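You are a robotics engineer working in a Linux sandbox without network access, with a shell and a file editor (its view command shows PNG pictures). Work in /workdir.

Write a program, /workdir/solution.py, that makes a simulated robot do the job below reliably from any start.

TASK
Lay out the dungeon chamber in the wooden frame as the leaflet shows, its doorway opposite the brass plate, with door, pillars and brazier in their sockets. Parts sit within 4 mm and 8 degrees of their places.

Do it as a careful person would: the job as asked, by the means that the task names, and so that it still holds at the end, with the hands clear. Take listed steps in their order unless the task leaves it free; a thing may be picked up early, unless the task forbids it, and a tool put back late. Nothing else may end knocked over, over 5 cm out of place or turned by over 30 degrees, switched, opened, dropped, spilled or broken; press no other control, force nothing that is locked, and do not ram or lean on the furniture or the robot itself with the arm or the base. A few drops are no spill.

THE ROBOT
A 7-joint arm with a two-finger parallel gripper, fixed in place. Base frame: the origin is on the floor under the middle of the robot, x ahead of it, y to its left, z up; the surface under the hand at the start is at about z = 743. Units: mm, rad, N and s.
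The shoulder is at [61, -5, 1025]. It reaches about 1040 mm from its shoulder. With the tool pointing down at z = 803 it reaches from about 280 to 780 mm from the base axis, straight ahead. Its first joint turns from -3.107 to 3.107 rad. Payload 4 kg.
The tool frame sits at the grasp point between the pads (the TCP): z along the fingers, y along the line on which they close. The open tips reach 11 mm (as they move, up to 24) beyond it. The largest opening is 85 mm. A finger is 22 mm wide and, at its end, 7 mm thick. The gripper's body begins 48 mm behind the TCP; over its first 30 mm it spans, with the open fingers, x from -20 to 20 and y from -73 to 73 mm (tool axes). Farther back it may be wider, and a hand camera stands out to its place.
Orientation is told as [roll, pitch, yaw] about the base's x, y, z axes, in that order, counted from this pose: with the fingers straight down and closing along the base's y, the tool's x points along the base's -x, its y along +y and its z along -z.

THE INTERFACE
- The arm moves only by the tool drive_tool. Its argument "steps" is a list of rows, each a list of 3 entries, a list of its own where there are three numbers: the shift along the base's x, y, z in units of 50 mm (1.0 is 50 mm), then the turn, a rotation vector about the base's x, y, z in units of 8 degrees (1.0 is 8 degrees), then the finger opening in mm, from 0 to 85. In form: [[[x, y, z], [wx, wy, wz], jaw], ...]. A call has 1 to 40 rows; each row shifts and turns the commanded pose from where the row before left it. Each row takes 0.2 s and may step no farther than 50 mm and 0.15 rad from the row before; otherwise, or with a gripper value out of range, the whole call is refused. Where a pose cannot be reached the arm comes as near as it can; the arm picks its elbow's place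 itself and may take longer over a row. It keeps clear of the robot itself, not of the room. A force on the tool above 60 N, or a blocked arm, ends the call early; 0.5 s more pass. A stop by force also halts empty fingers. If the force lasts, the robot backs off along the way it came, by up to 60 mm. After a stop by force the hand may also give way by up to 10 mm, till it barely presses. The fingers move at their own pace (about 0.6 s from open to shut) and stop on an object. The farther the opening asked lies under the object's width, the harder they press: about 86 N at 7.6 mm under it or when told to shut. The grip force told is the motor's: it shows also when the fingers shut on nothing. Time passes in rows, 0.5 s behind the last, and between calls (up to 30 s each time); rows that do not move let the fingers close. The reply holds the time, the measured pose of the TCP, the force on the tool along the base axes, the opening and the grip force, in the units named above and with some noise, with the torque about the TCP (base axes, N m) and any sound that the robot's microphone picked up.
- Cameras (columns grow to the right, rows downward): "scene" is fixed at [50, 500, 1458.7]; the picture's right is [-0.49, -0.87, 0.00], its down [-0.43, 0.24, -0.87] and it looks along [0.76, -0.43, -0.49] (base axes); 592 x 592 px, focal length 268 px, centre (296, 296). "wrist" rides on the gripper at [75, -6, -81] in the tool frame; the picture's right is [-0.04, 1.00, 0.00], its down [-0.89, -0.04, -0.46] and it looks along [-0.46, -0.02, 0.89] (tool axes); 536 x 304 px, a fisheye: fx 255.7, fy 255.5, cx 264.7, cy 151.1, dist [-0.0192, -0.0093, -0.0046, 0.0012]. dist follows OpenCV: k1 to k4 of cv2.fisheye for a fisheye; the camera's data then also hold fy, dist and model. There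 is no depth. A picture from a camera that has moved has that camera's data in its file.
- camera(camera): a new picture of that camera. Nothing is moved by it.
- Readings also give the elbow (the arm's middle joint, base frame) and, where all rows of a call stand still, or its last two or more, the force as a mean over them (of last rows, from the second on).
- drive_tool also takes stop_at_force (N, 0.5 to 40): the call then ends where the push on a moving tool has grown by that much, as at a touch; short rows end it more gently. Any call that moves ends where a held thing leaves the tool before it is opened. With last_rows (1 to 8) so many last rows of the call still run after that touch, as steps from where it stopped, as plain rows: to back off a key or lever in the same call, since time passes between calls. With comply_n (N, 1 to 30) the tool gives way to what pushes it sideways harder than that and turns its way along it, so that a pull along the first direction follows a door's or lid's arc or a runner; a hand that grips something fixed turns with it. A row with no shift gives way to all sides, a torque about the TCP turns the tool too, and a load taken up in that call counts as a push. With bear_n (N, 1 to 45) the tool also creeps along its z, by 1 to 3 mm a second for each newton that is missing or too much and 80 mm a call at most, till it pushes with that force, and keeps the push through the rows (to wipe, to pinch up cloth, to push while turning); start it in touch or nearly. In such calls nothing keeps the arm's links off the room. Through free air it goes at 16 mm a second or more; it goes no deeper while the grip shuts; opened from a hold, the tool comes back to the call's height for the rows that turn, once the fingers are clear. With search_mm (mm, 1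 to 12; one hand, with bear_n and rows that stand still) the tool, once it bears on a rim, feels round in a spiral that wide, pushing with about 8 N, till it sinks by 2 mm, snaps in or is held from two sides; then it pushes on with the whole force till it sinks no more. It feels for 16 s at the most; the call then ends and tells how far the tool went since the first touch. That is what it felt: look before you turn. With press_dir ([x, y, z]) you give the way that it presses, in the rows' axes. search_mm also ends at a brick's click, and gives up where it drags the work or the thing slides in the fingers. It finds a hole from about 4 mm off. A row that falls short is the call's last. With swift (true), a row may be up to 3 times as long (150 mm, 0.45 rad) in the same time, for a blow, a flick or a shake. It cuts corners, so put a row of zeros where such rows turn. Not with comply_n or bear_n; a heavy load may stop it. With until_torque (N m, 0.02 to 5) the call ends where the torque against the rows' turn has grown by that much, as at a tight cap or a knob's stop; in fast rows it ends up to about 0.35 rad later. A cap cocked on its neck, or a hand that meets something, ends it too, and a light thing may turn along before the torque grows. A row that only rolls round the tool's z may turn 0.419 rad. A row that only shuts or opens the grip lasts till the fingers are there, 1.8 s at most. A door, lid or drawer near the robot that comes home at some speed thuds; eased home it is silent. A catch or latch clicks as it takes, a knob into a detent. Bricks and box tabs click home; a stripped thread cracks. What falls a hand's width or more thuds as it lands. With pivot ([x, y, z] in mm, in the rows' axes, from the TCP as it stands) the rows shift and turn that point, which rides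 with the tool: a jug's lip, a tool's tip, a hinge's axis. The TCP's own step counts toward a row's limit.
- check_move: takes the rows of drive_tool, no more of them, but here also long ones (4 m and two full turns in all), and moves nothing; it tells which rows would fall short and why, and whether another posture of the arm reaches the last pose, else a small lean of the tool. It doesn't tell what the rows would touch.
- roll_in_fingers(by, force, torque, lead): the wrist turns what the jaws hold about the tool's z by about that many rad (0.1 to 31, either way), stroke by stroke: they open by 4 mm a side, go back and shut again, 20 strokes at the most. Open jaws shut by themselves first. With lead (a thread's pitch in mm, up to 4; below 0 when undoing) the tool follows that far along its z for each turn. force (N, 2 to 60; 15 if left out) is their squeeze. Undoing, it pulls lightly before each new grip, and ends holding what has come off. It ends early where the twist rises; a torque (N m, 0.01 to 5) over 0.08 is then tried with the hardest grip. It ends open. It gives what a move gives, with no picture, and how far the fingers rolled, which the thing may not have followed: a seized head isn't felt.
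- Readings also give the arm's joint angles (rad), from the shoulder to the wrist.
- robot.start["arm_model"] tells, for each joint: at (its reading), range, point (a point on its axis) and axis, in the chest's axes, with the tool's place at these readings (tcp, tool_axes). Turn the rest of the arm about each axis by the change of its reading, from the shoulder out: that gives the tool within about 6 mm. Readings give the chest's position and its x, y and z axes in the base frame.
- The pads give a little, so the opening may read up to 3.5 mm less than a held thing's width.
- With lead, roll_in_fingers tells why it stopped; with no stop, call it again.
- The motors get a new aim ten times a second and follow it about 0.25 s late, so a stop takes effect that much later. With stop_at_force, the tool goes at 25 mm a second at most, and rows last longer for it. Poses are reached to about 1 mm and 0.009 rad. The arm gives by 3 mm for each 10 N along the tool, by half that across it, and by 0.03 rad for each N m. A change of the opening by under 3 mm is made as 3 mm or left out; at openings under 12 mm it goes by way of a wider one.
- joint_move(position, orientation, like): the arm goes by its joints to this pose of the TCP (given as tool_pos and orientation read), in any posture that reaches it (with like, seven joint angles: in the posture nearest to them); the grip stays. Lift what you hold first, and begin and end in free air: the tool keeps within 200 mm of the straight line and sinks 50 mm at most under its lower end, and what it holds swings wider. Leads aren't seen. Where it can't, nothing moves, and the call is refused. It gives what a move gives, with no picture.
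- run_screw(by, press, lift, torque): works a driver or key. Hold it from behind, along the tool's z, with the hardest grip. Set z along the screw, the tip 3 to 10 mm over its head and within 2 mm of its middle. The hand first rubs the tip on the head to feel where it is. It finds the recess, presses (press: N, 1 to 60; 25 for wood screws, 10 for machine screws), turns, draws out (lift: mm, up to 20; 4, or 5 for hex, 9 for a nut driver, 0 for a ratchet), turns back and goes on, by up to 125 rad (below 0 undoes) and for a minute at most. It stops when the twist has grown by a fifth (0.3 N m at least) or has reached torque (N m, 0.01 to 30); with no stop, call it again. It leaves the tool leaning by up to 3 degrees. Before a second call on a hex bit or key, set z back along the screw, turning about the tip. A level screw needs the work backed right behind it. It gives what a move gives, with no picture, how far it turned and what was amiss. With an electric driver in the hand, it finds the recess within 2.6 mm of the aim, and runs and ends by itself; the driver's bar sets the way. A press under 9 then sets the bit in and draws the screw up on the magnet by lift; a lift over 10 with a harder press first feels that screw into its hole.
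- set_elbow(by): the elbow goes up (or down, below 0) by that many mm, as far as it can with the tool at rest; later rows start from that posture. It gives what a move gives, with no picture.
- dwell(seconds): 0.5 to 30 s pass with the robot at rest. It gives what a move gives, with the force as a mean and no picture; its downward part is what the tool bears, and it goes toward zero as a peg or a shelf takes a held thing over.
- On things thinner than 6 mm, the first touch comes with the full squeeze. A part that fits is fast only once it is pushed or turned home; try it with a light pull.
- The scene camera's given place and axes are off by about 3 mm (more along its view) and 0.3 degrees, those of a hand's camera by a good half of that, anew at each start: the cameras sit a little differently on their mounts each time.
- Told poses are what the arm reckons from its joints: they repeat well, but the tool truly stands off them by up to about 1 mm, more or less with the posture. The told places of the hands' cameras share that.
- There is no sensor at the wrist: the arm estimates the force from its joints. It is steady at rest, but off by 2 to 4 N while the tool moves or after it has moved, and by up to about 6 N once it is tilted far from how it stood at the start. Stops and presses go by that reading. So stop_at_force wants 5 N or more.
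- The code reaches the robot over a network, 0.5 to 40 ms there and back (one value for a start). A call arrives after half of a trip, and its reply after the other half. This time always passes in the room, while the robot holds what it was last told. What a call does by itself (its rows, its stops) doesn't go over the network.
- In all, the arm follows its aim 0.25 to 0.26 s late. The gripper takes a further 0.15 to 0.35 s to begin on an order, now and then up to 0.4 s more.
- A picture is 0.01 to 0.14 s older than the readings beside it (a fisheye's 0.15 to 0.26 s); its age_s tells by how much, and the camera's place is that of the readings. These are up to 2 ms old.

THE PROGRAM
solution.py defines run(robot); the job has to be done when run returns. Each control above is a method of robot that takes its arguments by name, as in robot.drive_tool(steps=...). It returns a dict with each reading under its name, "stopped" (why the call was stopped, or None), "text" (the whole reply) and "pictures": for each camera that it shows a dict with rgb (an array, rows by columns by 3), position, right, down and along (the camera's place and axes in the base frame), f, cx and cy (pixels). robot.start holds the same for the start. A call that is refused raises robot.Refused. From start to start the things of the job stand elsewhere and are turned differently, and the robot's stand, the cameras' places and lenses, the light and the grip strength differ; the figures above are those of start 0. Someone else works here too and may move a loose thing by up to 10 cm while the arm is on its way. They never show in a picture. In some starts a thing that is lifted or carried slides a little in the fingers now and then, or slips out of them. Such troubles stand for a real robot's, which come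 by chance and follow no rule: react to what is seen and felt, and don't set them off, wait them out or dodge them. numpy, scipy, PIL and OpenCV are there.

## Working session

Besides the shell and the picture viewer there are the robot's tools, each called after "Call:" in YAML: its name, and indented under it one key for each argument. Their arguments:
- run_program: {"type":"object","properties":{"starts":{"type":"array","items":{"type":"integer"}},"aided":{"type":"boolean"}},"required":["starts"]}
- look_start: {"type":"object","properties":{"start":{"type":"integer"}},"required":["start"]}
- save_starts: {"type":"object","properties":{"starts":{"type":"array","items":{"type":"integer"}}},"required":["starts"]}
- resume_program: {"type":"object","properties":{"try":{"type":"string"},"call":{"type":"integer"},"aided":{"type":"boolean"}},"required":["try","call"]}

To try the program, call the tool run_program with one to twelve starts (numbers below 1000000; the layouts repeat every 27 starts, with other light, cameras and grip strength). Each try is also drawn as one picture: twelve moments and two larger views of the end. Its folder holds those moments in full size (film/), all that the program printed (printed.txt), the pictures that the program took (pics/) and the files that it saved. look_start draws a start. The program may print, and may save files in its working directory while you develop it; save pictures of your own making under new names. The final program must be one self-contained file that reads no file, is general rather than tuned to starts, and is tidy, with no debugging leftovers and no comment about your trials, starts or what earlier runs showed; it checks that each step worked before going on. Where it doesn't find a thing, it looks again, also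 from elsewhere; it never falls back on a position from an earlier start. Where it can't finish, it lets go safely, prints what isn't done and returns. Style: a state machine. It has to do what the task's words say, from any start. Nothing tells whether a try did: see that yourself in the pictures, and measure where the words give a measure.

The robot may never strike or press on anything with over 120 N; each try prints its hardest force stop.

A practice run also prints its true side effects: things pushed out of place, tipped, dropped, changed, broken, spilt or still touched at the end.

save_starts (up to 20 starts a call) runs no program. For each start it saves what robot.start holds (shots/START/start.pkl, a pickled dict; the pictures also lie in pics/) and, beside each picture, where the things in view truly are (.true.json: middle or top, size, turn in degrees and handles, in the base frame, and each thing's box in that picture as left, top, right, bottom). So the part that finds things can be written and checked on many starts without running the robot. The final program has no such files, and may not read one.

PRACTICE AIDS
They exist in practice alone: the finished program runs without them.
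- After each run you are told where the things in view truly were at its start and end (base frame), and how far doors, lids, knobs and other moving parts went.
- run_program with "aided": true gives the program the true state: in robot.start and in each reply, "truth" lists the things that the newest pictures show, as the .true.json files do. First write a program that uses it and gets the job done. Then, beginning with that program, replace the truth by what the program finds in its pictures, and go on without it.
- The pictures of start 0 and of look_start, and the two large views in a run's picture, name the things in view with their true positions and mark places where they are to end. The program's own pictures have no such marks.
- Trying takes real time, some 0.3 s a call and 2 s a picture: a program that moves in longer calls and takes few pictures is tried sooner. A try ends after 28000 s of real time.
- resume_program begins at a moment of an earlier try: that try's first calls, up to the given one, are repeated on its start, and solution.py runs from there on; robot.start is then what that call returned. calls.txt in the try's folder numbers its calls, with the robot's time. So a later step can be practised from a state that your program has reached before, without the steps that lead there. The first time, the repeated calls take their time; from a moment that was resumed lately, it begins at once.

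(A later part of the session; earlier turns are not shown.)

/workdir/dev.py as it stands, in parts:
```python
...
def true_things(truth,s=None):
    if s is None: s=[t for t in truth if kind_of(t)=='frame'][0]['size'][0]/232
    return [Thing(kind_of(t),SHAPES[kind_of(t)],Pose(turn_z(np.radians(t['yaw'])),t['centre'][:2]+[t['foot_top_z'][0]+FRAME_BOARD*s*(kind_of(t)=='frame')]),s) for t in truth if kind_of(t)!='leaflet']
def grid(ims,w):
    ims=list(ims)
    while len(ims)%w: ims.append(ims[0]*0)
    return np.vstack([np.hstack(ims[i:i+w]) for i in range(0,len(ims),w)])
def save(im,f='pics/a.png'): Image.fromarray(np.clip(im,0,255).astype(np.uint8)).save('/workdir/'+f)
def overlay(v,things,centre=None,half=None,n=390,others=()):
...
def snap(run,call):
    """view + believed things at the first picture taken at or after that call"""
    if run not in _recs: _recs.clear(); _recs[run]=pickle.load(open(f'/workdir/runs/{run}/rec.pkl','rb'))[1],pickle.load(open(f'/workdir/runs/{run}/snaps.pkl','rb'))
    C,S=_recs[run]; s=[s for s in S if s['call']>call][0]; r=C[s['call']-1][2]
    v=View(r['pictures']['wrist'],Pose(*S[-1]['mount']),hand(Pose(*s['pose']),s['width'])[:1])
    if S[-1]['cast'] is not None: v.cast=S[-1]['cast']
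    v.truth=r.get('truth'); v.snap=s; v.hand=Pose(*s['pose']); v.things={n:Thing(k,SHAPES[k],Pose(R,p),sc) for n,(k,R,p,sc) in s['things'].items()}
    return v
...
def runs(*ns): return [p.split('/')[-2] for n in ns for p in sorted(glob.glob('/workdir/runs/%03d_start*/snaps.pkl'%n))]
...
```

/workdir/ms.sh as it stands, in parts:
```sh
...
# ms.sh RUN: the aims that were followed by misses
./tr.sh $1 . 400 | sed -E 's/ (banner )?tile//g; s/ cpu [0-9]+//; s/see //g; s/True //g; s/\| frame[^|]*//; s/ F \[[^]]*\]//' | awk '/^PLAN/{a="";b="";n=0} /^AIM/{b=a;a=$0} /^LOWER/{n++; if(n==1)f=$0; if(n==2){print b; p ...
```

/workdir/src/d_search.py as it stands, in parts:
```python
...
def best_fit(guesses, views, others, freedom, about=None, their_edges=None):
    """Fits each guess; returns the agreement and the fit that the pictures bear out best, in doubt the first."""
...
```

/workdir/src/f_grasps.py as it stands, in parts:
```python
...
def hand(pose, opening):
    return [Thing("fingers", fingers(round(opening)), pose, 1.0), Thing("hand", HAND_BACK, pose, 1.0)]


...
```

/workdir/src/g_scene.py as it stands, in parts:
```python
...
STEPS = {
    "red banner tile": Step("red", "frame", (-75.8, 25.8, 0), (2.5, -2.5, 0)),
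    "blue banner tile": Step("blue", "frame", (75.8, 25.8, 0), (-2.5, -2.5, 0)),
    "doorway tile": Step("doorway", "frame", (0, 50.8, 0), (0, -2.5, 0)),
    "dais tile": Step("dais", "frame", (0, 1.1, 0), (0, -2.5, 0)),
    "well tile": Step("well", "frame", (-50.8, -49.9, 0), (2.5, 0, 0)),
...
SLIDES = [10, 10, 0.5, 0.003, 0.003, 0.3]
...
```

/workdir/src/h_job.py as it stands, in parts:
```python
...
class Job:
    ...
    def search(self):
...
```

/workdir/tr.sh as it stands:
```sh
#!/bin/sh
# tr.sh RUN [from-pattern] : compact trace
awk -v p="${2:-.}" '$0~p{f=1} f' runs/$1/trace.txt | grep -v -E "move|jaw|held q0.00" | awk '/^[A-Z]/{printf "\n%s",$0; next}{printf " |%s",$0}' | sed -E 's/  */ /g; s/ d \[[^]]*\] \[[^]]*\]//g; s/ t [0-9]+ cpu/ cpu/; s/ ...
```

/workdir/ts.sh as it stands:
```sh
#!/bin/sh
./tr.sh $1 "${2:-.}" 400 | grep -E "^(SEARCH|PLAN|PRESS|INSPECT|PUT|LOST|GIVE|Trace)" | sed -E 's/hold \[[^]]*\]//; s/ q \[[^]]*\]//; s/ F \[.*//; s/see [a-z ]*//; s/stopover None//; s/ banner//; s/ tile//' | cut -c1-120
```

```bash
cd /workdir && ./tr.sh 041_start45 "APPROACH .stair" 200 | head -32; echo; echo ---; ./ts.sh 041_start44 "APPROACH .well" | grep -v "^PRESS" | head -50
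```

```text
APPROACH [stair tile] call 319 cpu 442 | see stair tile True q0.71 err [ 0.9 -0.9 -1.2] yaw -0.6 tilt 0/0
PLAN [stair tile] call 322 cpu 443 | cost 0.0 width 29.7 hold [18.6 0. 35.7] stopover None q [-0.1 0.7 0. 1.8 0. 0.6 -0.5] tilt 0
APPROACH [stair tile] call 322 cpu 443 | see stair tile True q0.81 err [-0.1 -0.6 -0.8] yaw -0.4 tilt 0/0
TAKE [stair tile] call 324 cpu 444 | see stair tile True q0.89 err [ 0.7 -0.4 -0.3] yaw -0.7 tilt 0/0
INJECTED DROP
LOST [stair tile] call 331 cpu 444
SEARCH [stair tile] call 331 cpu 444 | see stair tile False q0.39 | see frame True q0.63 err [ 0.3 -1.1 -1. ] yaw -0.7 tilt 0/0 | see red banner tile True q0.74 err [ 1.2 -0.4 -1.2] yaw -0.6 tilt 0/0 
SEARCH_TABLE [stair tile] call 337 cpu 482 | see stair tile True q0.61 err [-0.9 -0.6 -0.5] yaw 0.4 tilt 156/156
SEARCH [stair tile] call 352 cpu 493 | see stair tile True q0.69 err [-0.5 -0.7 -0.3] yaw -0.0 tilt 156/156
PLAN [stair tile] call 358 cpu 501 | cost 0.0 width 29.7 hold [18.6 0. 35.7] stopover None q [ 0.1 2.4 0. 0. -3. 2.8 -2.9] tilt 156
INSPECT [stair tile] call 358 cpu 501 | see frame True q0.59 err [ 0.3 -1. -1.6] yaw -0.7 tilt 0/0 | see red banner tile True q0.58 err [ 1.1 -0.5 -1.3] yaw -1.0 tilt 0/0 | see blue banner tile True q
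NEXT_STEP [stair tile] call 364 cpu 514
PLAN [stair tile] call 364 cpu 514 | cost 0.0 width 29.7 hold [18.6 0. 35.7] stopover None q [ 0.1 2.4 0. 0. -3. 2.8 -2.9] tilt 156
MAKE_ROOM [stair tile] call 364 cpu 605
SEARCH [stair tile] call 364 cpu 605 | see stair tile True q0.77 err [-0.2 -0.7 -0.1] yaw 0.2 tilt 155/156
PLAN [stair tile] call 370 cpu 612 | cost 0.0 width 29.7 hold [18.6 0. 35.7] stopover None q [ 0. 2.4 0. 0. -3. 2.8 -2.9] tilt 155
STRAIGHTEN [stair tile] call 370 cpu 612
PLAN [stair tile] call 372 cpu 612 | cost 0.0 width 29.7 hold [18.6 0. 35.7] stopover None q [ 0. 2.4 0. 0. -3. 2.8 -2.9] tilt 155
MAKE_ROOM [stair tile] call 372 cpu 700
SEARCH [stair tile] call 372 cpu 700 | see stair tile True q0.74 err [-0.2 -0.9 -0.2] yaw 0.3 tilt 156/156
PLAN [stair tile] call 378 cpu 707 | cost 0.0 width 29.7 hold [18.6 0. 35.7] stopover None q [ 0. 2.4 0. 0. -3. 2.8 -2.9] tilt 156
MAKE_ROOM [stair tile] call 378 cpu 803
SEARCH [stair tile] call 378 cpu 803 | see stair tile True q0.75 err [-0.2 -0.7 -0.3] yaw 0.2 tilt 156/156
PLAN [stair tile] call 384 cpu 812 | cost 0.0 width 29.7 hold [18.6 0. 35.7] stopover None q [ 0.1 2.4 0. 0. -3. 2.8 -2.9] tilt 156
MAKE_ROOM [stair tile] call 384 cpu 910
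SEARCH [stair tile] call 384 cpu 910 | see stair tile True q0.68 err [-0.1 -0.4 0.1] yaw 0.4 tilt 156/156
PLAN [stair tile] call 390 cpu 918 | cost 0.0 width 29.7 hold [18.6 0. 35.7] stopover None q [ 0. 2.4 0. 0. -3. 2.8 -2.9] tilt 156
MAKE_ROOM [stair tile] call 390 cpu 1007
SEARCH [stair tile] call 390 cpu 1007 | see stair tile True q0.72 err [-0.5 -0.6 -0.4] yaw 0.1 tilt 156/156
PLAN [stair tile] call 396 cpu 1014 | cost 0.0 width 29.7 hold [18.6 0. 35.7] stopover None q [ 0. 2.4 0. 0. -3. 2.8 -2.9] tilt 156
MAKE_ROOM [stair tile] call 396 cpu 1105

---
LOST [well] call 214 cpu 230
SEARCH [well] call 214 cpu 230 | False q0.32 | see brazier True q0.44 err [ 0.8 0.5 -0.4] yaw 1.3 tilt 0/0 | see frame F
SEARCH_TABLE [well] call 220 cpu 280 | True q0.42 err [0.5 0.9 1.1] yaw -0.4 tilt 0/0
SEARCH [well] call 235 cpu 331 | True q0.45 err [0.6 0. 1.4] yaw -0.1 tilt 1/0 | see blue tile True q0.59 err [-0.1 -0.4
PLAN [well] call 241 cpu 378 | cost 0.0 width 10.0   tilt 1
INSPECT [well] call 241 cpu 378 | True q0.51 err [ 0.2 -0.8 0. ] yaw -0.3 tilt 0/0
PLAN [red] call 247 cpu 380 | cost 0.0 width 10.0   tilt 0
PLAN [blue] call 247 cpu 380 | cost 0.0 width 10.0   tilt 0
PLAN [doorway] call 247 cpu 380 | cost 0.0 width 10.0   tilt 0
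PLAN [well] call 247 cpu 380 | cost 3.6 width 34.8  stopover [460. -40. 749.1] tilt 1
PLAN [doorway] call 262 cpu 382 | cost 0.0 width 10.0   tilt 0
PLAN [dais] call 282 cpu 386 | cost 0.0 width 30.5   tilt 0
PLAN [well] call 302 cpu 388 | cost 0.0 width 10.0   tilt 0
PLAN [stair] call 322 cpu 390 | cost 0.0 width 32.7   tilt 0
LOST [stair] call 332 cpu 391
SEARCH [stair] call 332 cpu 391 | True q0.54 err [-0.3 -0.3 -0. ] yaw 0.4 tilt 1/0 | see frame True q0.55 err [ 0.3 -0.5
PLAN [stair] call 338 cpu 434 | cost 0.0 width 32.7  stopover [460. -40. 749.1] tilt 1
PLAN [stair] call 353 cpu 437 | cost 0.0 width 32.7  stopover [460. -40. 749.1] tilt 0
INSPECT [stair] call 353 cpu 437 | True q0.57 err [ 0.8 -0.9 1.1] yaw -0.3 tilt 0/0 | see red tile True q0.62 err [ 0.1 
PLAN [stair] call 360 cpu 449 | cost 0.0 width 32.7   tilt 0
PLAN [door] call 377 cpu 453 | cost 0.0 width 9.9   tilt 0
PLAN [door] call 381 cpu 453 | cost 0.0 width 9.9   tilt 0
PLAN [door] call 383 cpu 454 | cost 0.0 width 9.9   tilt 0
PLAN [left pillar] call 400 cpu 461 | cost 0.0 width 18.1   tilt 0
LOST [left pillar] call 407 cpu 461
SEARCH [left pillar] call 407 cpu 461 | True q0.50 err [-0.9 -0.9 -0.1] yaw -23.4 tilt 88/90
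PLAN [left pillar] call 413 cpu 469 | cost 0.0 width 18.1   tilt 88
INSPECT [left pillar] call 413 cpu 469 | True q0.54 err [ 1.1 -0.6 0.6] yaw -0.0 tilt 0/0 | see red True q0.63 err [ 0.1
PLAN [left pillar] call 419 cpu 483 | cost 5.4 width 18.1  stopover [624.3 4.6 758.4] tilt 88
PLAN [left pillar] call 434 cpu 488 | cost 52.1 width 15.0  stopover [620. 0. 749.1] tilt 90
PLAN [left pillar] call 450 cpu 489 | cost 0.0 width 18.1   tilt 0
PLAN [right pillar] call 468 cpu 493 | cost 8.6 width 18.1   tilt 0
PLAN [right pillar] call 471 cpu 493 | cost 8.6 width 18.1   tilt 0
PUT_ASIDE [right pillar] call 509 cpu 497
SEARCH [right pillar] call 519 cpu 497 | False q0.42 
SEARCH_TABLE [right pillar] call 526 cpu 510 | True q0.39 err [-0.7 -0.2 1. ] yaw -0.6 tilt 0/0
SEARCH [right pillar] call 541 cpu 551 | True q0.44 err [-1. -0.9 0.2] yaw -0.6 tilt 0/0
PLAN [right pillar] call 547 cpu 563 | cost 8.6 width 18.1  stopover [640.3 38.9 749.1] tilt 0
INSPECT [right pillar] call 547 cpu 563 | True q0.57 err [ 1.2 -0.4 0.6] yaw -0.3 tilt 0/0 | see red True q0.61 err [0.2
PLAN [right pillar] call 553 cpu 579 | cost 0.0 width 18.1   tilt 0
PLAN [brazier] call 570 cpu 581 | cost 0.0 width 23.4   tilt 0
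PUT_ASIDE [brazier] call 609 cpu 588
SEARCH [brazier] call 619 cpu 589 | True q0.45 err [ 0.5 -0.2 -0.7] yaw 1.9 tilt 1/0
PLAN [brazier] call 626 cpu 601 | cost 0.0 width 23.4  stopover [439.1 219.2 749.1] tilt 1
INSPECT [brazier] call 626 cpu 601 | True q0.57 err [ 0.3 -0.6 0.2] yaw -0.2 tilt 0/0 | see red True q0.60 err [ 0.4 -0.
PLAN [brazier] call 632 cpu 619 | cost 0.0 width 23.4   tilt 1
PUT_ASIDE [brazier] call 670 cpu 626
PLAN [brazier] call 680 cpu 626 | cost 0.0 width 23.4  stopover [438.6 219.3 749.1] tilt 0
INSPECT [brazier] call 680 cpu 626 | True q0.56 err [-0.1 -0.1 0.5] yaw -0.2 tilt 0/0 | see red True q0.63 err [ 0. 0.2 
PLAN [brazier] call 687 cpu 644 | cost 0.0 width 23.4   tilt 0
```

```bash
cd /workdir && awk '/PLAN \[right pillar\] call 471/{f=1} /call 526/{f=0} /PLAN \[brazier\] call 570/{f=1} /call 619/{f=0} /PLAN \[brazier\] call 687/{f=1} /INSPECT \[None/{f=0} f' runs/041_start44/trace.txt | grep -v "^LOWER\|^PRESS" | sed -E 's/  */ /g' | cut -c1-150 | grep -v "move 6.0 True"
```

```text
PLAN [right pillar] call 471 t 1104 cpu 493
 cost 8.6 width 18.1 hold [-1.9 0. 57.6] stopover None q [ 0.9 1.2 0. 0.6 0.2 0.9 -0.5] tilt 0
APPROACH [right pillar] call 471 t 1104 cpu 493
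 see right pillar True q0.37 d [0.5 1.1 0.2] [ 0.1 0. -0.3] err [16.7 7.3 -0.2] yaw -0.5 tilt 0/0
TAKE [right pillar] call 473 t 1105 cpu 494
 see right pillar True q0.36 d [-0.8 -0.4 -0.4] [-0.6 0. 1.4] err [15.7 7.2 -0.2] yaw -2.0 tilt 0/0
 jaw 11.1 -> 17.9 48.4
CARRY [right pillar] call 476 t 1110 cpu 494
AIM [right pillar] call 478 t 1116 cpu 494
 held q0.00/0.00 d [-0. 0. 0.] [0. 0. 0.] err [-4.2 15.4 0.2] yaw -0.1 tilt 0/2
 see frame True q0.61 d [0.5 0.1 0.5] [0.5 0.1 0.2] err [ 0.9 -0.1 0.1] yaw -0.1 tilt 1/0
 see blue banner tile True q0.63 d [0.1 0.2 0. ] [-0.1 0. 0.2] err [-0.3 -0.4 -0.5] yaw -0.4 tilt 0/0
AIM [right pillar] call 480 t 1122 cpu 497
 held q0.00/0.00 d [-0. 0. 0.] [0. 0. 0.] err [-3.7 15.6 0.3] yaw -0.7 tilt 0/2
 see frame True q0.61 d [-0.2 0.2 -0.6] [-0.4 0. -0.2] err [ 1.2 -0.4 0.6] yaw -0.0 tilt 0/0
 see blue banner tile True q0.57 d [-0.2 0.1 -0.1] [ 0.1 0. -0.3] err [ 0. -0.9 0.1] yaw -0.1 tilt 0/0
 move 6.0 False stopped off [ 0.5 0.5 25.9] F [ 0.1 -1.6 2.5]
 offset [-0.4 0.8 5.9] F [ 0.1 -1.6 2.5] misses
 offset [-0.3 0. 18.7] F [ 1.3 -1.7 -0.4] misses [-0.4 0.8 5.9]
 move 6.0 False stopped off [ 0.8 0.4 25.9] F [ 0.8 -0.6 2. ]
 offset [0. 0.3 5.9] F [ 0.8 -0.6 2. ] misses [-0.4 0.8 5.9]
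 offset [ 0.1 -0.2 17.4] F [-0.5 -0.2 -1.8] misses [0. 0.3 5.9]
 move 6.0 False stopped off [ 0.1 -0.1 25.5] F [ 0.3 -1.7 1.1]
 offset [ 0.6 -0.6 5.5] F [ 0.3 -1.7 1.1] misses [0. 0.3 5.9]
 offset [ 1.1 -0.5 17. ] F [-0.5 -1.7 -1.2] misses [ 0.6 -0.6 5.5]
 move 6.0 False stopped off [ 0.2 0.7 25.7] F [-1.1 -1.9 1.9]
 offset [-1.5 -1.1 5.7] F [-1.1 -1.9 1.9] misses [ 0.6 -0.6 5.5]
 offset [-1.3 -1.6 18. ] F [-0.5 -0.4 -0.6] misses [-1.5 -1.1 5.7]
 move 6.0 False stopped off [ 0.6 0.4 25.4] F [ 0.8 -2.2 1. ]
 offset [ 0.4 -0.7 5.4] F [ 0.8 -2.2 1. ] misses [-1.5 -1.1 5.7]
 offset [ 0.3 -1.6 16.9] F [ 0.1 -1.1 -1.6] misses [ 0.4 -0.7 5.4]
 move 6.0 False stopped off [ 0.4 -0.1 25.5] F [-0.4 -2.3 0.9]
 offset [1.9 1.4 5.5] F [-0.4 -2.3 0.9] misses [ 0.4 -0.7 5.4]
 offset [ 1.4 1.6 17. ] F [-0.6 -1.2 -1.2] misses [1.9 1.4 5.5]
 move 6.0 False stopped off [-0.3 -0.3 25.6] F [-0.7 -1.1 1.6]
 offset [ 2.4 -0.5 5.6] F [-0.7 -1.1 1.6] misses [1.9 1.4 5.5]
 offset [ 2.1 -1. 18. ] F [-0.2 -1.7 -2. ] misses [ 2.4 -0.5 5.6]
PUT_ASIDE [right pillar] call 509 t 1163 cpu 497
CARRY [right pillar] call 510 t 1165 cpu 497
AIM [right pillar] call 511 t 1166 cpu 497
 held q0.00/0.00 d [-0. 0. 0.] [0. 0. 0.] err [-4.9 15.5 0.6] yaw -0.2 tilt 0/2
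AIM [right pillar] call 513 t 1170 cpu 497
 held q0.00/0.00 d [-0. 0. 0.] [0. 0. 0.] err [-4.5 16. -0.2] yaw -0.1 tilt 0/2
 move 6.0 False stopped off [ 0.2 0.5 20.9] F [-0.2 -0.3 2. ]
 offset [-0.4 0.4 0.9] F [-0.2 -0.3 2. ] misses
LET_GO [right pillar] call 516 t 1174 cpu 497
CHECK [right pillar] call 518 t 1177 cpu 497
 see right pillar False q0.29 d [0. 0. 0.] [-0. 0. -0.] err [-4.4 14.4 -0.2] yaw -0.1 tilt 0/0
SEARCH [right pillar] call 519 t 1177 cpu 497
 see right pillar False q0.42 
PLAN [brazier] call 570 t 1329 cpu 581
 cost 0.0 width 23.4 hold [ 0. -0. 34.3] stopover None q [ 0.7 1.2 0. 0.6 -0. 1.3 0.3] tilt 0
APPROACH [brazier] call 570 t 1329 cpu 581
 see brazier True q0.63 d [-0.9 -0.1 0. ] [ 0. -0. 0.9] err [ 0.2 -0.3 -0.4] yaw 0.4 tilt 0/0
TAKE [brazier] call 573 t 1333 cpu 581
 see brazier True q0.71 d [-0.4 -0.2 0.2] [ 0. -0. -0.5] err [-0.1 -0.5 -0.6] yaw 0.8 tilt 0/0
 jaw 16.4 -> 23.2 46.1
CARRY [brazier] call 576 t 1339 cpu 581
AIM [brazier] call 578 t 1343 cpu 581
 held q0.72/0.72 d [-0.9 0.3 0.6] [-0.3 0.3 10.5] err [-1.6 -1. -2. ] yaw -0.3 tilt 0/0
 see frame True q0.56 d [-0.6 0.7 0.3] [-0.1 0. -0.1] err [ 0.8 -1.2 -0.2] yaw -0.2 tilt 0/0
 see dais tile True q0.73 d [-0. 0. 0.1] [-0. -0. 0.1] err [-0.5 -0.6 -0.7] yaw -0.5 tilt 0/0
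AIM [brazier] call 580 t 1351 cpu 586
 held q0.66/0.68 d [-0.1 0.1 0. ] [-0. -0.1 -4.8] err [-1.3 -1.4 -2. ] yaw 4.3 tilt 0/0
 see frame True q0.53 d [-0.2 -0.5 -0.6] [ 0.1 -0. 0. ] err [ 0.5 -0.8 0.4] yaw -0.2 tilt 0/0
 see dais tile True q0.71 d [-0. -0.1 0.1] [ 0. -0. 0.] err [-0.9 -0.2 -0.1] yaw -0.5 tilt 0/0
 move 6.0 False stopped off [-0.2 0.4 23.5] F [-0.1 -1.3 1.2]
 offset [-0.5 -0.2 3.5] F [-0.1 -1.3 1.2] misses
 offset [-0.2 -0.6 15.4] F [-0.2 -1.3 -2.1] misses [-0.5 -0.2 3.5]
 move 6.0 False stopped off [ 0.9 0.4 23.7] F [ 0. -1.6 1.2]
 offset [0.3 1.4 3.7] F [ 0. -1.6 1.2] misses [-0.5 -0.2 3.5]
 offset [ 0.5 0.7 14.1] F [-1.1 -0.8 -1.6] misses [0.3 1.4 3.7]
 move 6.0 False stopped off [-0.2 -0.3 23. ] F [ 0.1 -1.5 1.3]
 offset [ 1. -0.6 3. ] F [ 0.1 -1.5 1.3] misses [0.3 1.4 3.7]
 offset [ 0.9 -0.4 14.8] F [ 0.7 0.4 -2.6] misses [ 1. -0.6 3. ]
 move 6.0 False stopped off [ 0.3 0.8 23.8] F [-0.1 -1.4 0.4]
 offset [-1.4 -0.3 3.8] F [-0.1 -1.4 0.4] misses [ 1. -0.6 3. ]
 offset [-0.9 -1.4 13.5] F [ 0.6 0. -2.3] misses [-1.4 -0.3 3.8]
 move 6.0 False stopped off [ 0.5 0.1 23.9] F [-0.4 0.1 0.1]
 offset [-0.4 -1.4 3.9] F [-0.4 0.1 0.1] misses [-1.4 -0.3 3.8]
 offset [-0.8 -1.2 14.4] F [-0.1 -1.4 -2.2] misses [-0.4 -1.4 3.9]
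 move 6.0 False stopped off [ 0.1 -0.4 23.7] F [-0.6 -1.4 1.1]
 offset [-0.7 1.7 3.7] F [-0.6 -1.4 1.1] misses [-0.4 -1.4 3.9]
 offset [-1.2 1.3 14.3] F [ 0.6 -1.3 -0.6] misses [-0.7 1.7 3.7]
 move 6.0 False stopped off [ 0.8 0.4 23.8] F [-0.5 -0.9 1.7]
 offset [1.2 1.2 3.8] F [-0.5 -0.9 1.7] misses [-0.7 1.7 3.7]
 offset [ 0.7 0.2 15. ] F [ 0. -1.3 -2.3] misses [1.2 1.2 3.8]
PUT_ASIDE [brazier] call 609 t 1394 cpu 588
CARRY [brazier] call 610 t 1395 cpu 588
AIM [brazier] call 611 t 1398 cpu 588
 held q0.24/0.62 d [-0.4 -0.1 12.4] [ 0.7 -4.2 3.3] err [3.5 1.2 5.7] yaw 0.3 tilt 4/3
AIM [brazier] call 613 t 1401 cpu 589
 held q0.56/0.57 d [-0.6 -0.1 0.2] [ 0.8 0.2 -1.3] err [1.8 1.3 5. ] yaw 1.6 tilt 1/2
 move 6.0 False stopped off [-0.1 -0.1 26.2] F [-0.6 -2. 0.1]
 offset [0.3 0. 6.2] F [-0.6 -2. 0.1] misses
LET_GO [brazier] call 616 t 1404 cpu 589
CHECK [brazier] call 618 t 1407 cpu 589
 see brazier False q0.16 d [0. 0. 0.] [-0. -0. -0.] err [-3.8 13.9 -0.8] yaw 0.5 tilt 0/0
PLAN [brazier] call 687 t 1552 cpu 644
 cost 0.0 width 23.4 hold [-0. 0. 34.3] stopover None q [ 0.5 0.7 0. 1.9 0. 0.6 -0.2] tilt 0
APPROACH [brazier] call 687 t 1552 cpu 644
 see brazier True q0.61 d [ 0.1 -0.4 0. ] [-0. -0. 2.1] err [-0.9 0.5 -0.9] yaw -0.9 tilt 0/0
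TAKE [brazier] call 689 t 1574 cpu 644
 see brazier True q0.75 d [-0.4 0.6 0.1] [-0. -0. -1.2] err [-1.1 -0.1 -0.9] yaw 0.3 tilt 0/0
 jaw 16.4 -> 22.8 46.5
CARRY [brazier] call 692 t 1580 cpu 644
AIM [brazier] call 694 t 1584 cpu 644
 held q0.73/0.76 d [-0.4 0.2 0.9] [ 0. -0.1 -0.3] err [-0.7 -0.8 -1.3] yaw -0.1 tilt 0/0
 see frame True q0.54 d [ 0.3 0.3 -0.4] [0. 0. 0.] err [ 0.3 -0.3 0.9] yaw -0.2 tilt 0/0
 see dais tile True q0.73 d [-0. -0.1 0. ] [-0. -0. 0.1] err [ 0.3 -0.6 0.4] yaw -0.5 tilt 0/0
AIM [brazier] call 696 t 1591 cpu 649
 held q0.73/0.75 d [-0.8 0.2 0.7] [-0. 0.2 -0. ] err [-1.5 -1. -1.7] yaw -0.6 tilt 0/0
 see frame True q0.51 d [-0.9 0.2 0. ] [-0. -0.1 -0. ] err [-0.5 -0.7 0.8] yaw -0.2 tilt 0/0
 see dais tile True q0.70 d [-0. -0. 0.1] [-0. -0. -0.1] err [-0.5 -0.9 0.3] yaw -0.4 tilt 0/0
 move 6.0 False stopped off [-0.2 -0.4 22.3] F [0.2 0.3 1.1]
 offset [ 0.2 -0.4 2.3] F [0.2 0.3 1.1] misses
 offset [ 0.1 -0.6 1.9] F [ 0. -0.4 2.2] misses
LET_GO [brazier] call 701 t 1599 cpu 651
CHECK [brazier] call 703 t 1602 cpu 651
 see frame True q0.52 d [0.1 0.1 0.5] [ 0.1 -0.1 -0. ] err [-0.5 -0.7 0.3] yaw -0.2 tilt 0/0
 see brazier True q0.63 d [1.2 0.1 0. ] [-1.1 0.5 -0. ] err [-0.2 -0.6 0.5] yaw -0.3 tilt 1/0
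NEXT_STEP [brazier] call 704 t 1602 cpu 655
```

```bash
cd /workdir && awk '/PLAN \[brazier\] call 632/{f=1} /call 680/{f=0} f' runs/041_start44/trace.txt | grep -v "^LOWER\|^PRESS\|move 6" | sed -E 's/  */ /g; s/ misses.*//' | cut -c1-130; awk '/PLAN \[right pillar\] call 468/{f=1} /call 471/{f=0} f' runs/041_start44/trace.txt; grep "see right pillar" runs/041_start44/trace.txt | head -3; python3 - <<'E'
from dev import *
R='041_start44'; ims=[]
for c in (468,471,473):
    v=snap(R,c); T=[t for t in true_things(v.truth,v.snap['scale']) if t.kind=='pillar']; print([t.pose.p for t in T],v.things['right pillar'].pose.p, v.hand.p)
    ims.append(overlay(v,[snap(R,473).things['right pillar']],half=80,n=400))
save(grid(ims,3))
E
```

```text
PLAN [brazier] call 632 t 1443 cpu 619
 cost 0.0 width 23.4 hold [-0.1 0. 34.3] stopover None q [ 0.5 0.7 0. 1.9 0. 0.6 -0.2] tilt 1
APPROACH [brazier] call 632 t 1443 cpu 619
 see brazier True q0.57 d [-0.6 -1.4 0. ] [ 0. -0. 0.5] err [-0.5 1. -0.7] yaw 1.4 tilt 1/0
TAKE [brazier] call 634 t 1465 cpu 620
 see brazier True q0.65 d [-0.7 1.1 0.1] [ 0. 0.1 -3.6] err [-0.9 -0.2 -0.8] yaw 5.0 tilt 1/0
 jaw 16.4 -> 22.8 46.4
CARRY [brazier] call 637 t 1471 cpu 620
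AIM [brazier] call 639 t 1475 cpu 620
 held q0.77/0.80 d [-0.3 0.2 0.7] [0.6 0.6 0.9] err [-0.9 -0.7 -1.2] yaw 0.6 tilt 1/1
 see frame True q0.55 d [-0.5 -0.2 -0.6] [0.1 0. 0.1] err [-0.3 -0.6 0.8] yaw -0.3 tilt 0/0
 see dais tile True q0.71 d [-0.1 -0.1 0.1] [ 0. -0. -0.1] err [-0.6 -0.2 0.3] yaw -0.4 tilt 0/0
AIM [brazier] call 641 t 1481 cpu 623
 held q0.76/0.77 d [-0.6 0.1 0.8] [0.3 0.2 0.7] err [-1.1 -0.4 -2.3] yaw -0.1 tilt 0/0
 see frame True q0.53 d [-0.3 -0.1 0.3] [-0.1 -0.2 -0.1] err [-0.6 -0.6 0.5] yaw -0.2 tilt 0/0
 see dais tile True q0.69 d [-0.1 -0. 0.1] [ 0. -0. 0.2] err [-0.9 -0.1 -0.1] yaw -0.5 tilt 0/0
 offset [-0.3 -0.5 2.6] F [-1. -1.3 1.6]
 offset [ 0.2 0. 15.5] F [ 0.4 -1. -1.6]
 offset [-0.1 -0.6 2.9] F [ 0.2 -1.9 1.3]
 offset [-0. 0.2 14.9] F [-0.2 0.2 -2.4]
 offset [-0.2 1.4 3.8] F [-0.4 -1.2 0.7]
 offset [ 0.1 0.7 13.8] F [ 0.6 -0.5 -1.6]
 offset [0.4 1.1 3.7] F [ 0.3 -2. 2. ]
 offset [ 0.4 -0. 14.4] F [-0.3 -1. -2. ]
 offset [ 1.2 -0.7 2.4] F [-0.9 -1.4 1. ]
 offset [ 1.6 -0.9 14.4] F [ 0.7 0.2 -1.7]
 offset [-2.1 1.1 3.6] F [ 0.4 -1.1 0.2]
 offset [-1.7 0.7 13.6] F [ 0.6 -1.1 -2.8]
 offset [-2.1 0.4 3.6] F [ 0.7 -0.8 1.6]
 offset [-1.9 -0.1 14.9] F [ 0.5 -0.9 -1.6]
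PUT_ASIDE [brazier] call 670 t 1524 cpu 626
CARRY [brazier] call 671 t 1525 cpu 626
AIM [brazier] call 672 t 1527 cpu 626
 held q0.81/0.81 d [ 0.1 -0.1 0. ] [-0. 0. -0.1] err [-2. -0.4 -1.7] yaw -0.3 tilt 0/1
AIM [brazier] call 674 t 1531 cpu 626
 held q0.80/0.82 d [0.1 0.2 0.1] [-0.2 -0.2 -0. ] err [-1.2 -1. -2.4] yaw 0.1 tilt 0/0
 offset [-0.2 -0.2 -1.4] F [ 0.7 -0.6 -0.3]
LET_GO [brazier] call 677 t 1535 cpu 626
CHECK [brazier] call 679 t 1538 cpu 626
 see brazier True q0.72 d [ 1. -0.4 0. ] [ 0. 0. -1.7] err [-0.9 0.2 -0.9] yaw 1.2 tilt 0/0
PLAN [right pillar] call 468 t 1098 cpu 493
     cost 8.6 width 18.1 hold [-1.9  0.  57.6] stopover None q [ 0.9  1.2  0.   0.7  0.2  0.9 -0.6] tilt 0
APPROACH [right pillar] call 468 t 1098 cpu 493
     see right pillar True q0.40 d [15.9  0.6  6.4] [ 0.9  0.  -2.3] err [15.7  7.9 -0.2] yaw -0.8 tilt 0/0
     see right pillar True q0.50  err [ 0.1  0.8 -0.3] yaw -3.3 tilt 0/0
     see right pillar True q0.40 d [15.9  0.6  6.4] [ 0.9  0.  -2.3] err [15.7  7.9 -0.2] yaw -0.8 tilt 0/0
     see right pillar True q0.37 d [0.5 1.1 0.2] [ 0.1  0.  -0.3] err [16.7  7.3 -0.2] yaw -0.5 tilt 0/0
[array([611., 317., 766.]), array([579., 596., 750.])] [579.08375873 596.78966344 749.03303285] [564.2 590.1 869.1]
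[array([611., 317., 766.]), array([579., 596., 750.])] [594.69563767 603.94853596 749.14172678] [579.8 594.9 868.9]
[array([611., 317., 766.]), array([579., 596., 750.])] [595.68993293 603.29360596 749.13573205] [594.1 602.8 806.7]
```

View /workdir/pics/a.png

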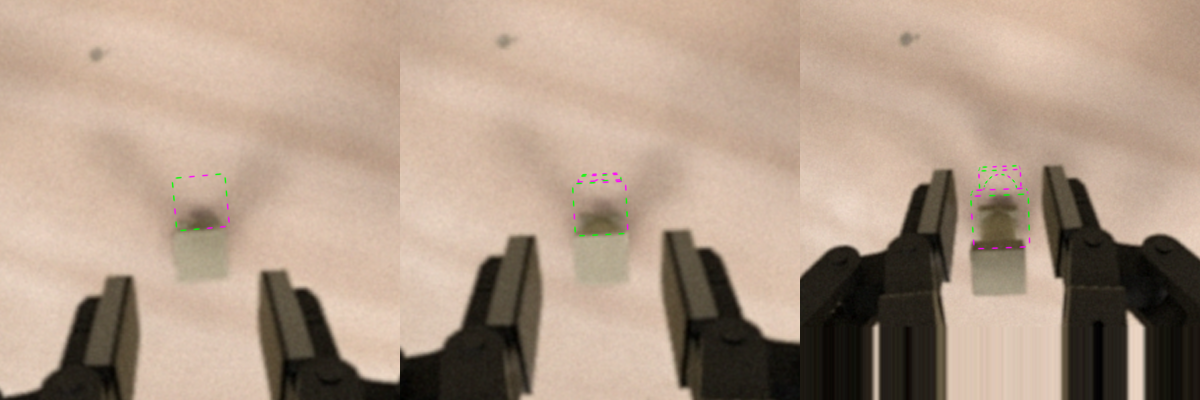

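```bash
cd /workdir && sed -n 1,126p src/b_shapes.py | grep -n -i -E "SOCKET|brazier|def dais|def pillar" -A2 | head -70; python3 - <<'E'
from dev import *
R='041_start44'
for c in (468,471,473):
    v=snap(R,c); p=snap(R,468).things['right pillar']; print(best_fit([p],[v],[],SLIDES)[0], v.grain)
H={}
for R in runs(*range(22,42)):
    L=open(f'runs/{R}/trace.txt').read().split('\n')
    for i,l in enumerate(L):
        m=re.match(r'PRESS \[(.*?)\]',l)
        if m and STEPS[m.group(1)].host!='frame':
            z=lambda s: float(re.search(r'offset \[(.*?)\]',s).group(1).split()[2])
            try: H.setdefault(STEPS[m.group(1)].kind,[]).append((z(L[i-1]),z(L[i+1])>8))
            except Exception: pass
for k,h in H.items():
    print(k,'in ',sorted(Counter(round(a*2)/2 for a,m in h if not m).items())); print(k,'miss',sorted(Counter(round(a*2)/2 for a,m in h if m).items()))
E
```

```text
11:SOCKET_FLOOR, DAIS_SOCKET_FLOOR = 4.0, 21.0
12-
13-
--
30:    socket = (12.5 * m - 9.4, 12.5 * m + 9.4, -21.9, -3.1)
31:    solids = socketed(cell, socket, BEVEL, SOCKET_FLOOR, SLAB, "paving")
32-    solids += [paving(-SHORT, SHORT, -LONG, -25.7), paving(-SHORT, SHORT, 0.7, LONG),
33-               paving(-SHORT * m, -0.7 * m, -25.7, 0.7),
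--
40:    solids = socketed((-25.7, 25.7, -0.7, SHORT), (-22.4, 22.4, 6.1, 21.9), BEVEL, SOCKET_FLOOR, SLAB, "paving")
41-    solids.append(paving(-25.7, 25.7, -SHORT, -0.7))
42-    for m in (1, -1):
--
47:def dais_tile():
48-    solids = [paving(-LONG, LONG, -SHORT, SHORT), block(30, 20, PAVING, 11.8, "sand")]
49:    solids += socketed((-21.9, 21.9, -14.9, 14.9), (-9.5, 9.5, -9.5, 9.5), 11.8, DAIS_SOCKET_FLOOR, 25.9, "sand")
50-    return Shape(solids, joints=paving_joints(50, 25, lambda x, y: abs(x) > 25))
51-
--
73:def pillar():
74-    return Shape([block(9, 9, 1, 11, "sand"), lathe([(7.25, 11), (7.25, 47.8)], "sand"),
75-                  block(8.9, 8.9, 47.8, 56, "sand")])
--
78:def brazier():
79-    return Shape([block(9, 9, BEVEL, 11.3, "iron"), lathe([(6.5, 11.3), (11.45, 22.9), (11.45, 31.1)], "brass"),
80-                  lathe([(9.75, 31.1), (4.5, 38.5), (0.4, 45)], "flame")])
--
125:          "door": arched_door(), "pillar": pillar(), "brazier": brazier()}
126:SYMMETRY = {"red": 1, "blue": 1, "doorway": 1, "dais": 2, "well": 1, "stair": 1, "door": 2, "pillar": 4, "brazier": 4}
0.3594288555102715 0.11586516
0.34072367500445927 0.112094365
0.6716768352521317 0.101440124
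door in  [(-1.5, 2), (-1.0, 5), (-0.5, 23), (0.0, 26), (0.5, 10), (1.0, 5), (1.5, 2), (2.0, 2), (2.5, 1), (3.0, 5), (3.5, 2), (4.0, 2), (5.0, 1), (7.0, 1)]
door miss [(3.0, 6), (3.5, 2), (4.0, 2), (4.5, 1), (5.5, 1), (6.0, 6), (6.5, 1), (7.0, 1), (7.5, 2), (8.0, 2), (8.5, 4), (9.0, 5), (9.5, 1), (10.0, 5), (10.5, 2), (11.0, 4)]
pillar in  [(-2.5, 1), (-1.5, 2), (-1.0, 7), (-0.5, 42), (0.0, 51), (0.5, 30), (1.0, 13), (1.5, 2), (2.0, 2), (2.5, 3), (3.0, 4), (3.5, 12), (4.0, 5), (4.5, 2)]
pillar miss [(3.5, 5), (4.0, 8), (4.5, 2), (5.0, 5), (5.5, 10), (6.0, 6)]
brazier in  [(-1.5, 6), (-1.0, 8), (-0.5, 19), (0.0, 14), (0.5, 6), (2.0, 3), (2.5, 11), (3.0, 10), (3.5, 7), (4.0, 3), (4.5, 1)]
brazier miss [(2.5, 5), (3.0, 12), (3.5, 22), (4.0, 9), (4.5, 9), (5.0, 2), (5.5, 2), (6.0, 1)]
```

```bash
cd /workdir; grep -l "search_mm" -r bak t*.py e1.py 2>/dev/null | head; python3 - <<'E'
from dev import *
H={}
for R in runs(*range(27,42)):
    L=open(f'runs/{R}/trace.txt').read().split('\n'); n=0
    for l in L:
        m=re.match(r'([A-Z_]+) \[(.*?)\]',l)
        if not m: continue
        if m.group(1)=='PRESS': n+=1
        elif m.group(1) in('LET_GO','PUT_ASIDE','LOST') and n: H.setdefault(STEPS[m.group(2)].kind,[]).append(n+(m.group(1)=='PUT_ASIDE')*10); n=0
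for k,h in H.items(): print(k,sorted(Counter(h).items()))
E
```

```text
red [(1, 80), (17, 1)]
blue [(1, 80), (16, 1)]
doorway [(1, 78), (2, 1), (17, 1)]
dais [(1, 88)]
well [(1, 73)]
stair [(1, 72), (5, 1)]
door [(1, 69), (2, 2), (5, 1), (12, 1), (14, 1), (16, 1), (17, 2)]
pillar [(1, 136), (2, 8), (3, 2), (17, 2)]
brazier [(1, 57), (2, 12), (3, 2), (4, 2), (16, 2), (17, 3)]
```

```bash
cd /workdir && grep -n "PRESS \[brazier\]" runs/041_start44/trace.txt | head -9; cat > solution.py <<'E'
def run(robot):
    s = robot.start
    print(s['tool_pos'], s['width'], s['force'], s['clock'])
    r = robot.drive_tool(steps=5 * [[[0, 0, 0], [0, 0, 0], 16.4]], bear_n=10, press_dir=[0, 0, -1], search_mm=4)
    print(r['text'][:900])
    r = robot.dwell(seconds=1)
    print(r['tool_pos'], r['force'])
E
```

```text
765:PRESS [brazier] call 583 t 1356 cpu 588
771:PRESS [brazier] call 587 t 1362 cpu 588
777:PRESS [brazier] call 591 t 1368 cpu 588
783:PRESS [brazier] call 595 t 1373 cpu 588
789:PRESS [brazier] call 599 t 1379 cpu 588
795:PRESS [brazier] call 603 t 1385 cpu 588
801:PRESS [brazier] call 607 t 1390 cpu 588
855:PRESS [brazier] call 644 t 1486 cpu 625
861:PRESS [brazier] call 648 t 1492 cpu 625
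```

Call:
resume_program:
  try: "041_start44"
  call: 645
  aided: true

```text
start 44: the program ran to its end; ended at 1506 s after 2 calls; force stops 0; side effects: crypt brazier is still touched; picture: runs/042_start44/film.png
truly, at the start (base frame, mm): terrain frame middle [615.0, 250.0, 759.0], turned -74.0 degrees; red banner tile middle [704.0, 503.0, 773.0], turned -42.0 degrees; blue banner tile middle [525.0, -4.0, 773.0], turned -92.0 degrees; doorway tile middle [816.0, 149.0, 773.0], turned -69.0 degrees; dais tile middle [400.0, 506.0, 763.0], turned -16.0 degrees; well tile middle [624.0, 73.0, 773.0], turned 25.0 degrees; stair tile middle [436.0, 363.0, 773.0], turned -93.0 degrees; arched door middle [744.0, -4.0, 779.0], turned 40.0 degrees; stone pillar middle [679.0, -8.0, 778.0], turned -28.0 degrees; stone pillar middle [579.0, 596.0, 778.0], turned -60.0 degrees; brazier middle [611.0, 436.0, 773.0], turned -124.0 degrees
truly, at the end (base frame, mm): terrain frame middle [611.0, 248.0, 759.0], turned -73.0 degrees; red banner tile middle [614.0, 330.0, 785.0], turned -73.0 degrees; blue banner tile middle [659.0, 182.0, 785.0], turned -73.0 degrees; doorway tile middle [660.0, 264.0, 785.0], turned -73.0 degrees; dais tile middle [610.0, 249.0, 775.0], turned 107.0 degrees; well tile middle [546.0, 283.0, 785.0], turned -73.0 degrees; stair tile middle [576.0, 185.0, 785.0], turned -73.0 degrees; arched door middle [675.0, 268.0, 796.0], turned 107.0 degrees; stone pillar middle [605.0, 315.0, 795.0], turned -163.0 degrees; stone pillar middle [643.0, 190.0, 795.0], turned 107.0 degrees; brazier middle [609.0, 249.0, 806.0], turned -163.0 degrees; leaflet middle [979.0, 258.0, 891.0], turned -78.0 degrees
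[616.8, 251.4, 821.3] 22.8 [-4.3, -2.7, 10.5] 1487.7
clock: 1504.4
tool_pos: [608.4, 249.3, 817.3]
orientation: [0.009, 0.012, -2.828]
force: [6.0, -5.2, 8.7]
mean force: [0.15, -1.12, 7.43]
moment: [0.28, -0.14, 0.07]
width: 22.8
grip_force: 46.9
joint angles: [0.377, 0.902, -0.108, 1.206, 0.11, 1.028, -0.185]
elbow: [369.0, 115.7, 1285.9]
joints allow a turn about the tool's z of: [3.491, -3.665]
the tool went since the first touch: [-8.2, -2.3, -4.0]
chest position: [0.1, -0.2, 1024.7]
chest axes: [[1.0, 0.0, 0.0], [0.0, 1.0, 0.0001], [0.0, -0.0001, 1.0]]
[608.4, 249.3, 817.3] [5.9, -5.2, 8.8]
```

Call:
resume_program:
  try: "041_start44"
  call: 584
  aided: true

```text
start 44: the program ran to its end; ended at 1376 s after 2 calls; force stops 0; side effects: crypt brazier is still touched; picture: runs/043_start44/film.png
truly, at the start (base frame, mm): terrain frame middle [615.0, 250.0, 759.0], turned -74.0 degrees; red banner tile middle [704.0, 503.0, 773.0], turned -42.0 degrees; blue banner tile middle [525.0, -4.0, 773.0], turned -92.0 degrees; doorway tile middle [816.0, 149.0, 773.0], turned -69.0 degrees; dais tile middle [400.0, 506.0, 763.0], turned -16.0 degrees; well tile middle [624.0, 73.0, 773.0], turned 25.0 degrees; stair tile middle [436.0, 363.0, 773.0], turned -93.0 degrees; arched door middle [744.0, -4.0, 779.0], turned 40.0 degrees; stone pillar middle [679.0, -8.0, 778.0], turned -28.0 degrees; stone pillar middle [579.0, 596.0, 778.0], turned -60.0 degrees; brazier middle [611.0, 436.0, 773.0], turned -124.0 degrees
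truly, at the end (base frame, mm): terrain frame middle [612.0, 244.0, 759.0], turned -76.0 degrees; red banner tile middle [619.0, 325.0, 785.0], turned -76.0 degrees; blue banner tile middle [656.0, 175.0, 785.0], turned -76.0 degrees; doorway tile middle [662.0, 257.0, 785.0], turned -76.0 degrees; dais tile middle [612.0, 243.0, 775.0], turned 104.0 degrees; well tile middle [549.0, 281.0, 785.0], turned -76.0 degrees; stair tile middle [574.0, 182.0, 785.0], turned -76.0 degrees; arched door middle [677.0, 260.0, 796.0], turned 104.0 degrees; stone pillar middle [610.0, 310.0, 795.0], turned -166.0 degrees; stone pillar middle [641.0, 184.0, 795.0], turned 104.0 degrees; brazier middle [612.0, 243.0, 807.0], turned -168.0 degrees; leaflet middle [979.0, 258.0, 891.0], turned -78.0 degrees
[616.8, 251.6, 821.9] 22.8 [-3.1, -2.9, 9.9] 1357.4
clock: 1374.8
tool_pos: [610.9, 243.0, 817.4]
orientation: [0.007, 0.016, -2.752]
force: [0.7, -1.6, 8.9]
mean force: [0.06, -1.59, 7.41]
moment: [0.17, 0.18, 0.16]
width: 22.8
grip_force: 48.1
joint angles: [0.377, 0.897, -0.08, 1.215, 0.082, 1.018, -0.079]
elbow: [368.0, 115.7, 1286.9]
joints allow a turn about the tool's z of: [3.491, -3.665]
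the tool went since the first touch: [-5.8, -8.8, -4.5]
chest position: [-0.1, -0.2, 1024.7]
chest axes: [[1.0, 0.0, 0.0002], [0.0, 1.0, 0.0001], [-0.0002, -0.0001, 1.0]]
[610.9, 243.0, 817.4] [0.7, -1.7, 9.0]
```

```bash
cd /workdir && cat > solution.py <<'E'
import numpy as np
def run(robot):
    s = robot.start
    print(s['tool_pos'], s['width'], s['force'], s['clock'])
    for d, w in (((1.8, 0), .05), ((0, 1.8), -.05), ((-1.8, 0), .05), ((0, -1.8), -.05)):
        rows = [[[k * d[0] / 50, k * d[1] / 50, 0], [0, 0, k * np.degrees(w) / 8], 16.4] for k in (1, 0, 0, -1, 0)]
        r = robot.drive_tool(steps=rows, bear_n=7, press_dir=[0, 0, -1])
        print(r['tool_pos'], r['orientation'], r['force'], r['clock'], r['stopped'])
E
```

```text
(no output)
```

Call:
resume_program:
  try: "041_start44"
  call: 645

```text
start 44: the program ran to its end; ended at 1494 s after 4 calls; force stops 0; side effects: crypt brazier is still touched; picture: runs/044_start44/film.png
truly, at the start (base frame, mm): terrain frame middle [615.0, 250.0, 759.0], turned -74.0 degrees; red banner tile middle [704.0, 503.0, 773.0], turned -42.0 degrees; blue banner tile middle [525.0, -4.0, 773.0], turned -92.0 degrees; doorway tile middle [816.0, 149.0, 773.0], turned -69.0 degrees; dais tile middle [400.0, 506.0, 763.0], turned -16.0 degrees; well tile middle [624.0, 73.0, 773.0], turned 25.0 degrees; stair tile middle [436.0, 363.0, 773.0], turned -93.0 degrees; arched door middle [744.0, -4.0, 779.0], turned 40.0 degrees; stone pillar middle [679.0, -8.0, 778.0], turned -28.0 degrees; stone pillar middle [579.0, 596.0, 778.0], turned -60.0 degrees; brazier middle [611.0, 436.0, 773.0], turned -124.0 degrees
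truly, at the end (base frame, mm): terrain frame middle [616.0, 251.0, 759.0], turned -74.0 degrees; red banner tile middle [620.0, 332.0, 785.0], turned -74.0 degrees; blue banner tile middle [662.0, 183.0, 785.0], turned -74.0 degrees; doorway tile middle [665.0, 266.0, 785.0], turned -74.0 degrees; dais tile middle [617.0, 251.0, 775.0], turned 106.0 degrees; well tile middle [552.0, 286.0, 785.0], turned -74.0 degrees; stair tile middle [581.0, 188.0, 785.0], turned -74.0 degrees; arched door middle [679.0, 270.0, 796.0], turned 106.0 degrees; stone pillar middle [611.0, 317.0, 795.0], turned -164.0 degrees; stone pillar middle [647.0, 192.0, 795.0], turned 106.0 degrees; brazier middle [617.0, 251.0, 806.0], turned -164.0 degrees; leaflet middle [979.0, 258.0, 891.0], turned -78.0 degrees
[616.8, 251.4, 821.3] 22.8 [-4.3, -2.7, 10.5] 1487.7
[616.9, 251.5, 821.3] [0.012, -0.002, -2.845] [-3.2, -1.5, 6.5] 1489.2 None
[616.9, 251.9, 821.4] [0.012, -0.005, -2.845] [-4.8, -2.0, 5.7] 1490.8 None
[616.6, 251.7, 817.2] [0.014, -0.003, -2.845] [-3.1, -1.4, 8.4] 1492.3 None
[616.9, 251.2, 817.3] [0.014, -0.003, -2.845] [-2.4, -3.0, 7.6] 1493.8 None
```

Call:
resume_program:
  try: "041_start44"
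  call: 584

```text
start 44: the program ran to its end; ended at 1364 s after 4 calls; force stops 0; side effects: crypt brazier is still touched; picture: runs/045_start44/film.png
truly, at the start (base frame, mm): terrain frame middle [615.0, 250.0, 759.0], turned -74.0 degrees; red banner tile middle [704.0, 503.0, 773.0], turned -42.0 degrees; blue banner tile middle [525.0, -4.0, 773.0], turned -92.0 degrees; doorway tile middle [816.0, 149.0, 773.0], turned -69.0 degrees; dais tile middle [400.0, 506.0, 763.0], turned -16.0 degrees; well tile middle [624.0, 73.0, 773.0], turned 25.0 degrees; stair tile middle [436.0, 363.0, 773.0], turned -93.0 degrees; arched door middle [744.0, -4.0, 779.0], turned 40.0 degrees; stone pillar middle [679.0, -8.0, 778.0], turned -28.0 degrees; stone pillar middle [579.0, 596.0, 778.0], turned -60.0 degrees; brazier middle [611.0, 436.0, 773.0], turned -124.0 degrees
truly, at the end (base frame, mm): terrain frame middle [618.0, 253.0, 759.0], turned -76.0 degrees; red banner tile middle [624.0, 334.0, 785.0], turned -76.0 degrees; blue banner tile middle [662.0, 184.0, 785.0], turned -76.0 degrees; doorway tile middle [668.0, 266.0, 785.0], turned -76.0 degrees; dais tile middle [618.0, 253.0, 775.0], turned 103.0 degrees; well tile middle [555.0, 290.0, 785.0], turned -76.0 degrees; stair tile middle [580.0, 191.0, 785.0], turned -76.0 degrees; arched door middle [682.0, 270.0, 796.0], turned 104.0 degrees; stone pillar middle [615.0, 319.0, 795.0], turned -166.0 degrees; stone pillar middle [647.0, 193.0, 795.0], turned 104.0 degrees; brazier middle [618.0, 253.0, 806.0], turned -169.0 degrees; leaflet middle [979.0, 258.0, 891.0], turned -78.0 degrees
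[616.8, 251.6, 821.9] 22.8 [-3.1, -2.9, 9.9] 1357.4
[616.8, 251.5, 821.8] [-0.014, -0.009, -2.77] [-3.0, -2.3, 6.8] 1359.0 None
[616.8, 251.6, 821.9] [-0.009, -0.007, -2.777] [-3.3, -2.9, 7.7] 1360.5 None
[615.2, 251.1, 817.1] [-0.005, -0.008, -2.752] [-4.9, -5.1, 8.1] 1362.0 None
[617.5, 253.1, 817.2] [-0.009, 0.0, -2.773] [-2.4, -2.4, 7.9] 1363.5 None
```

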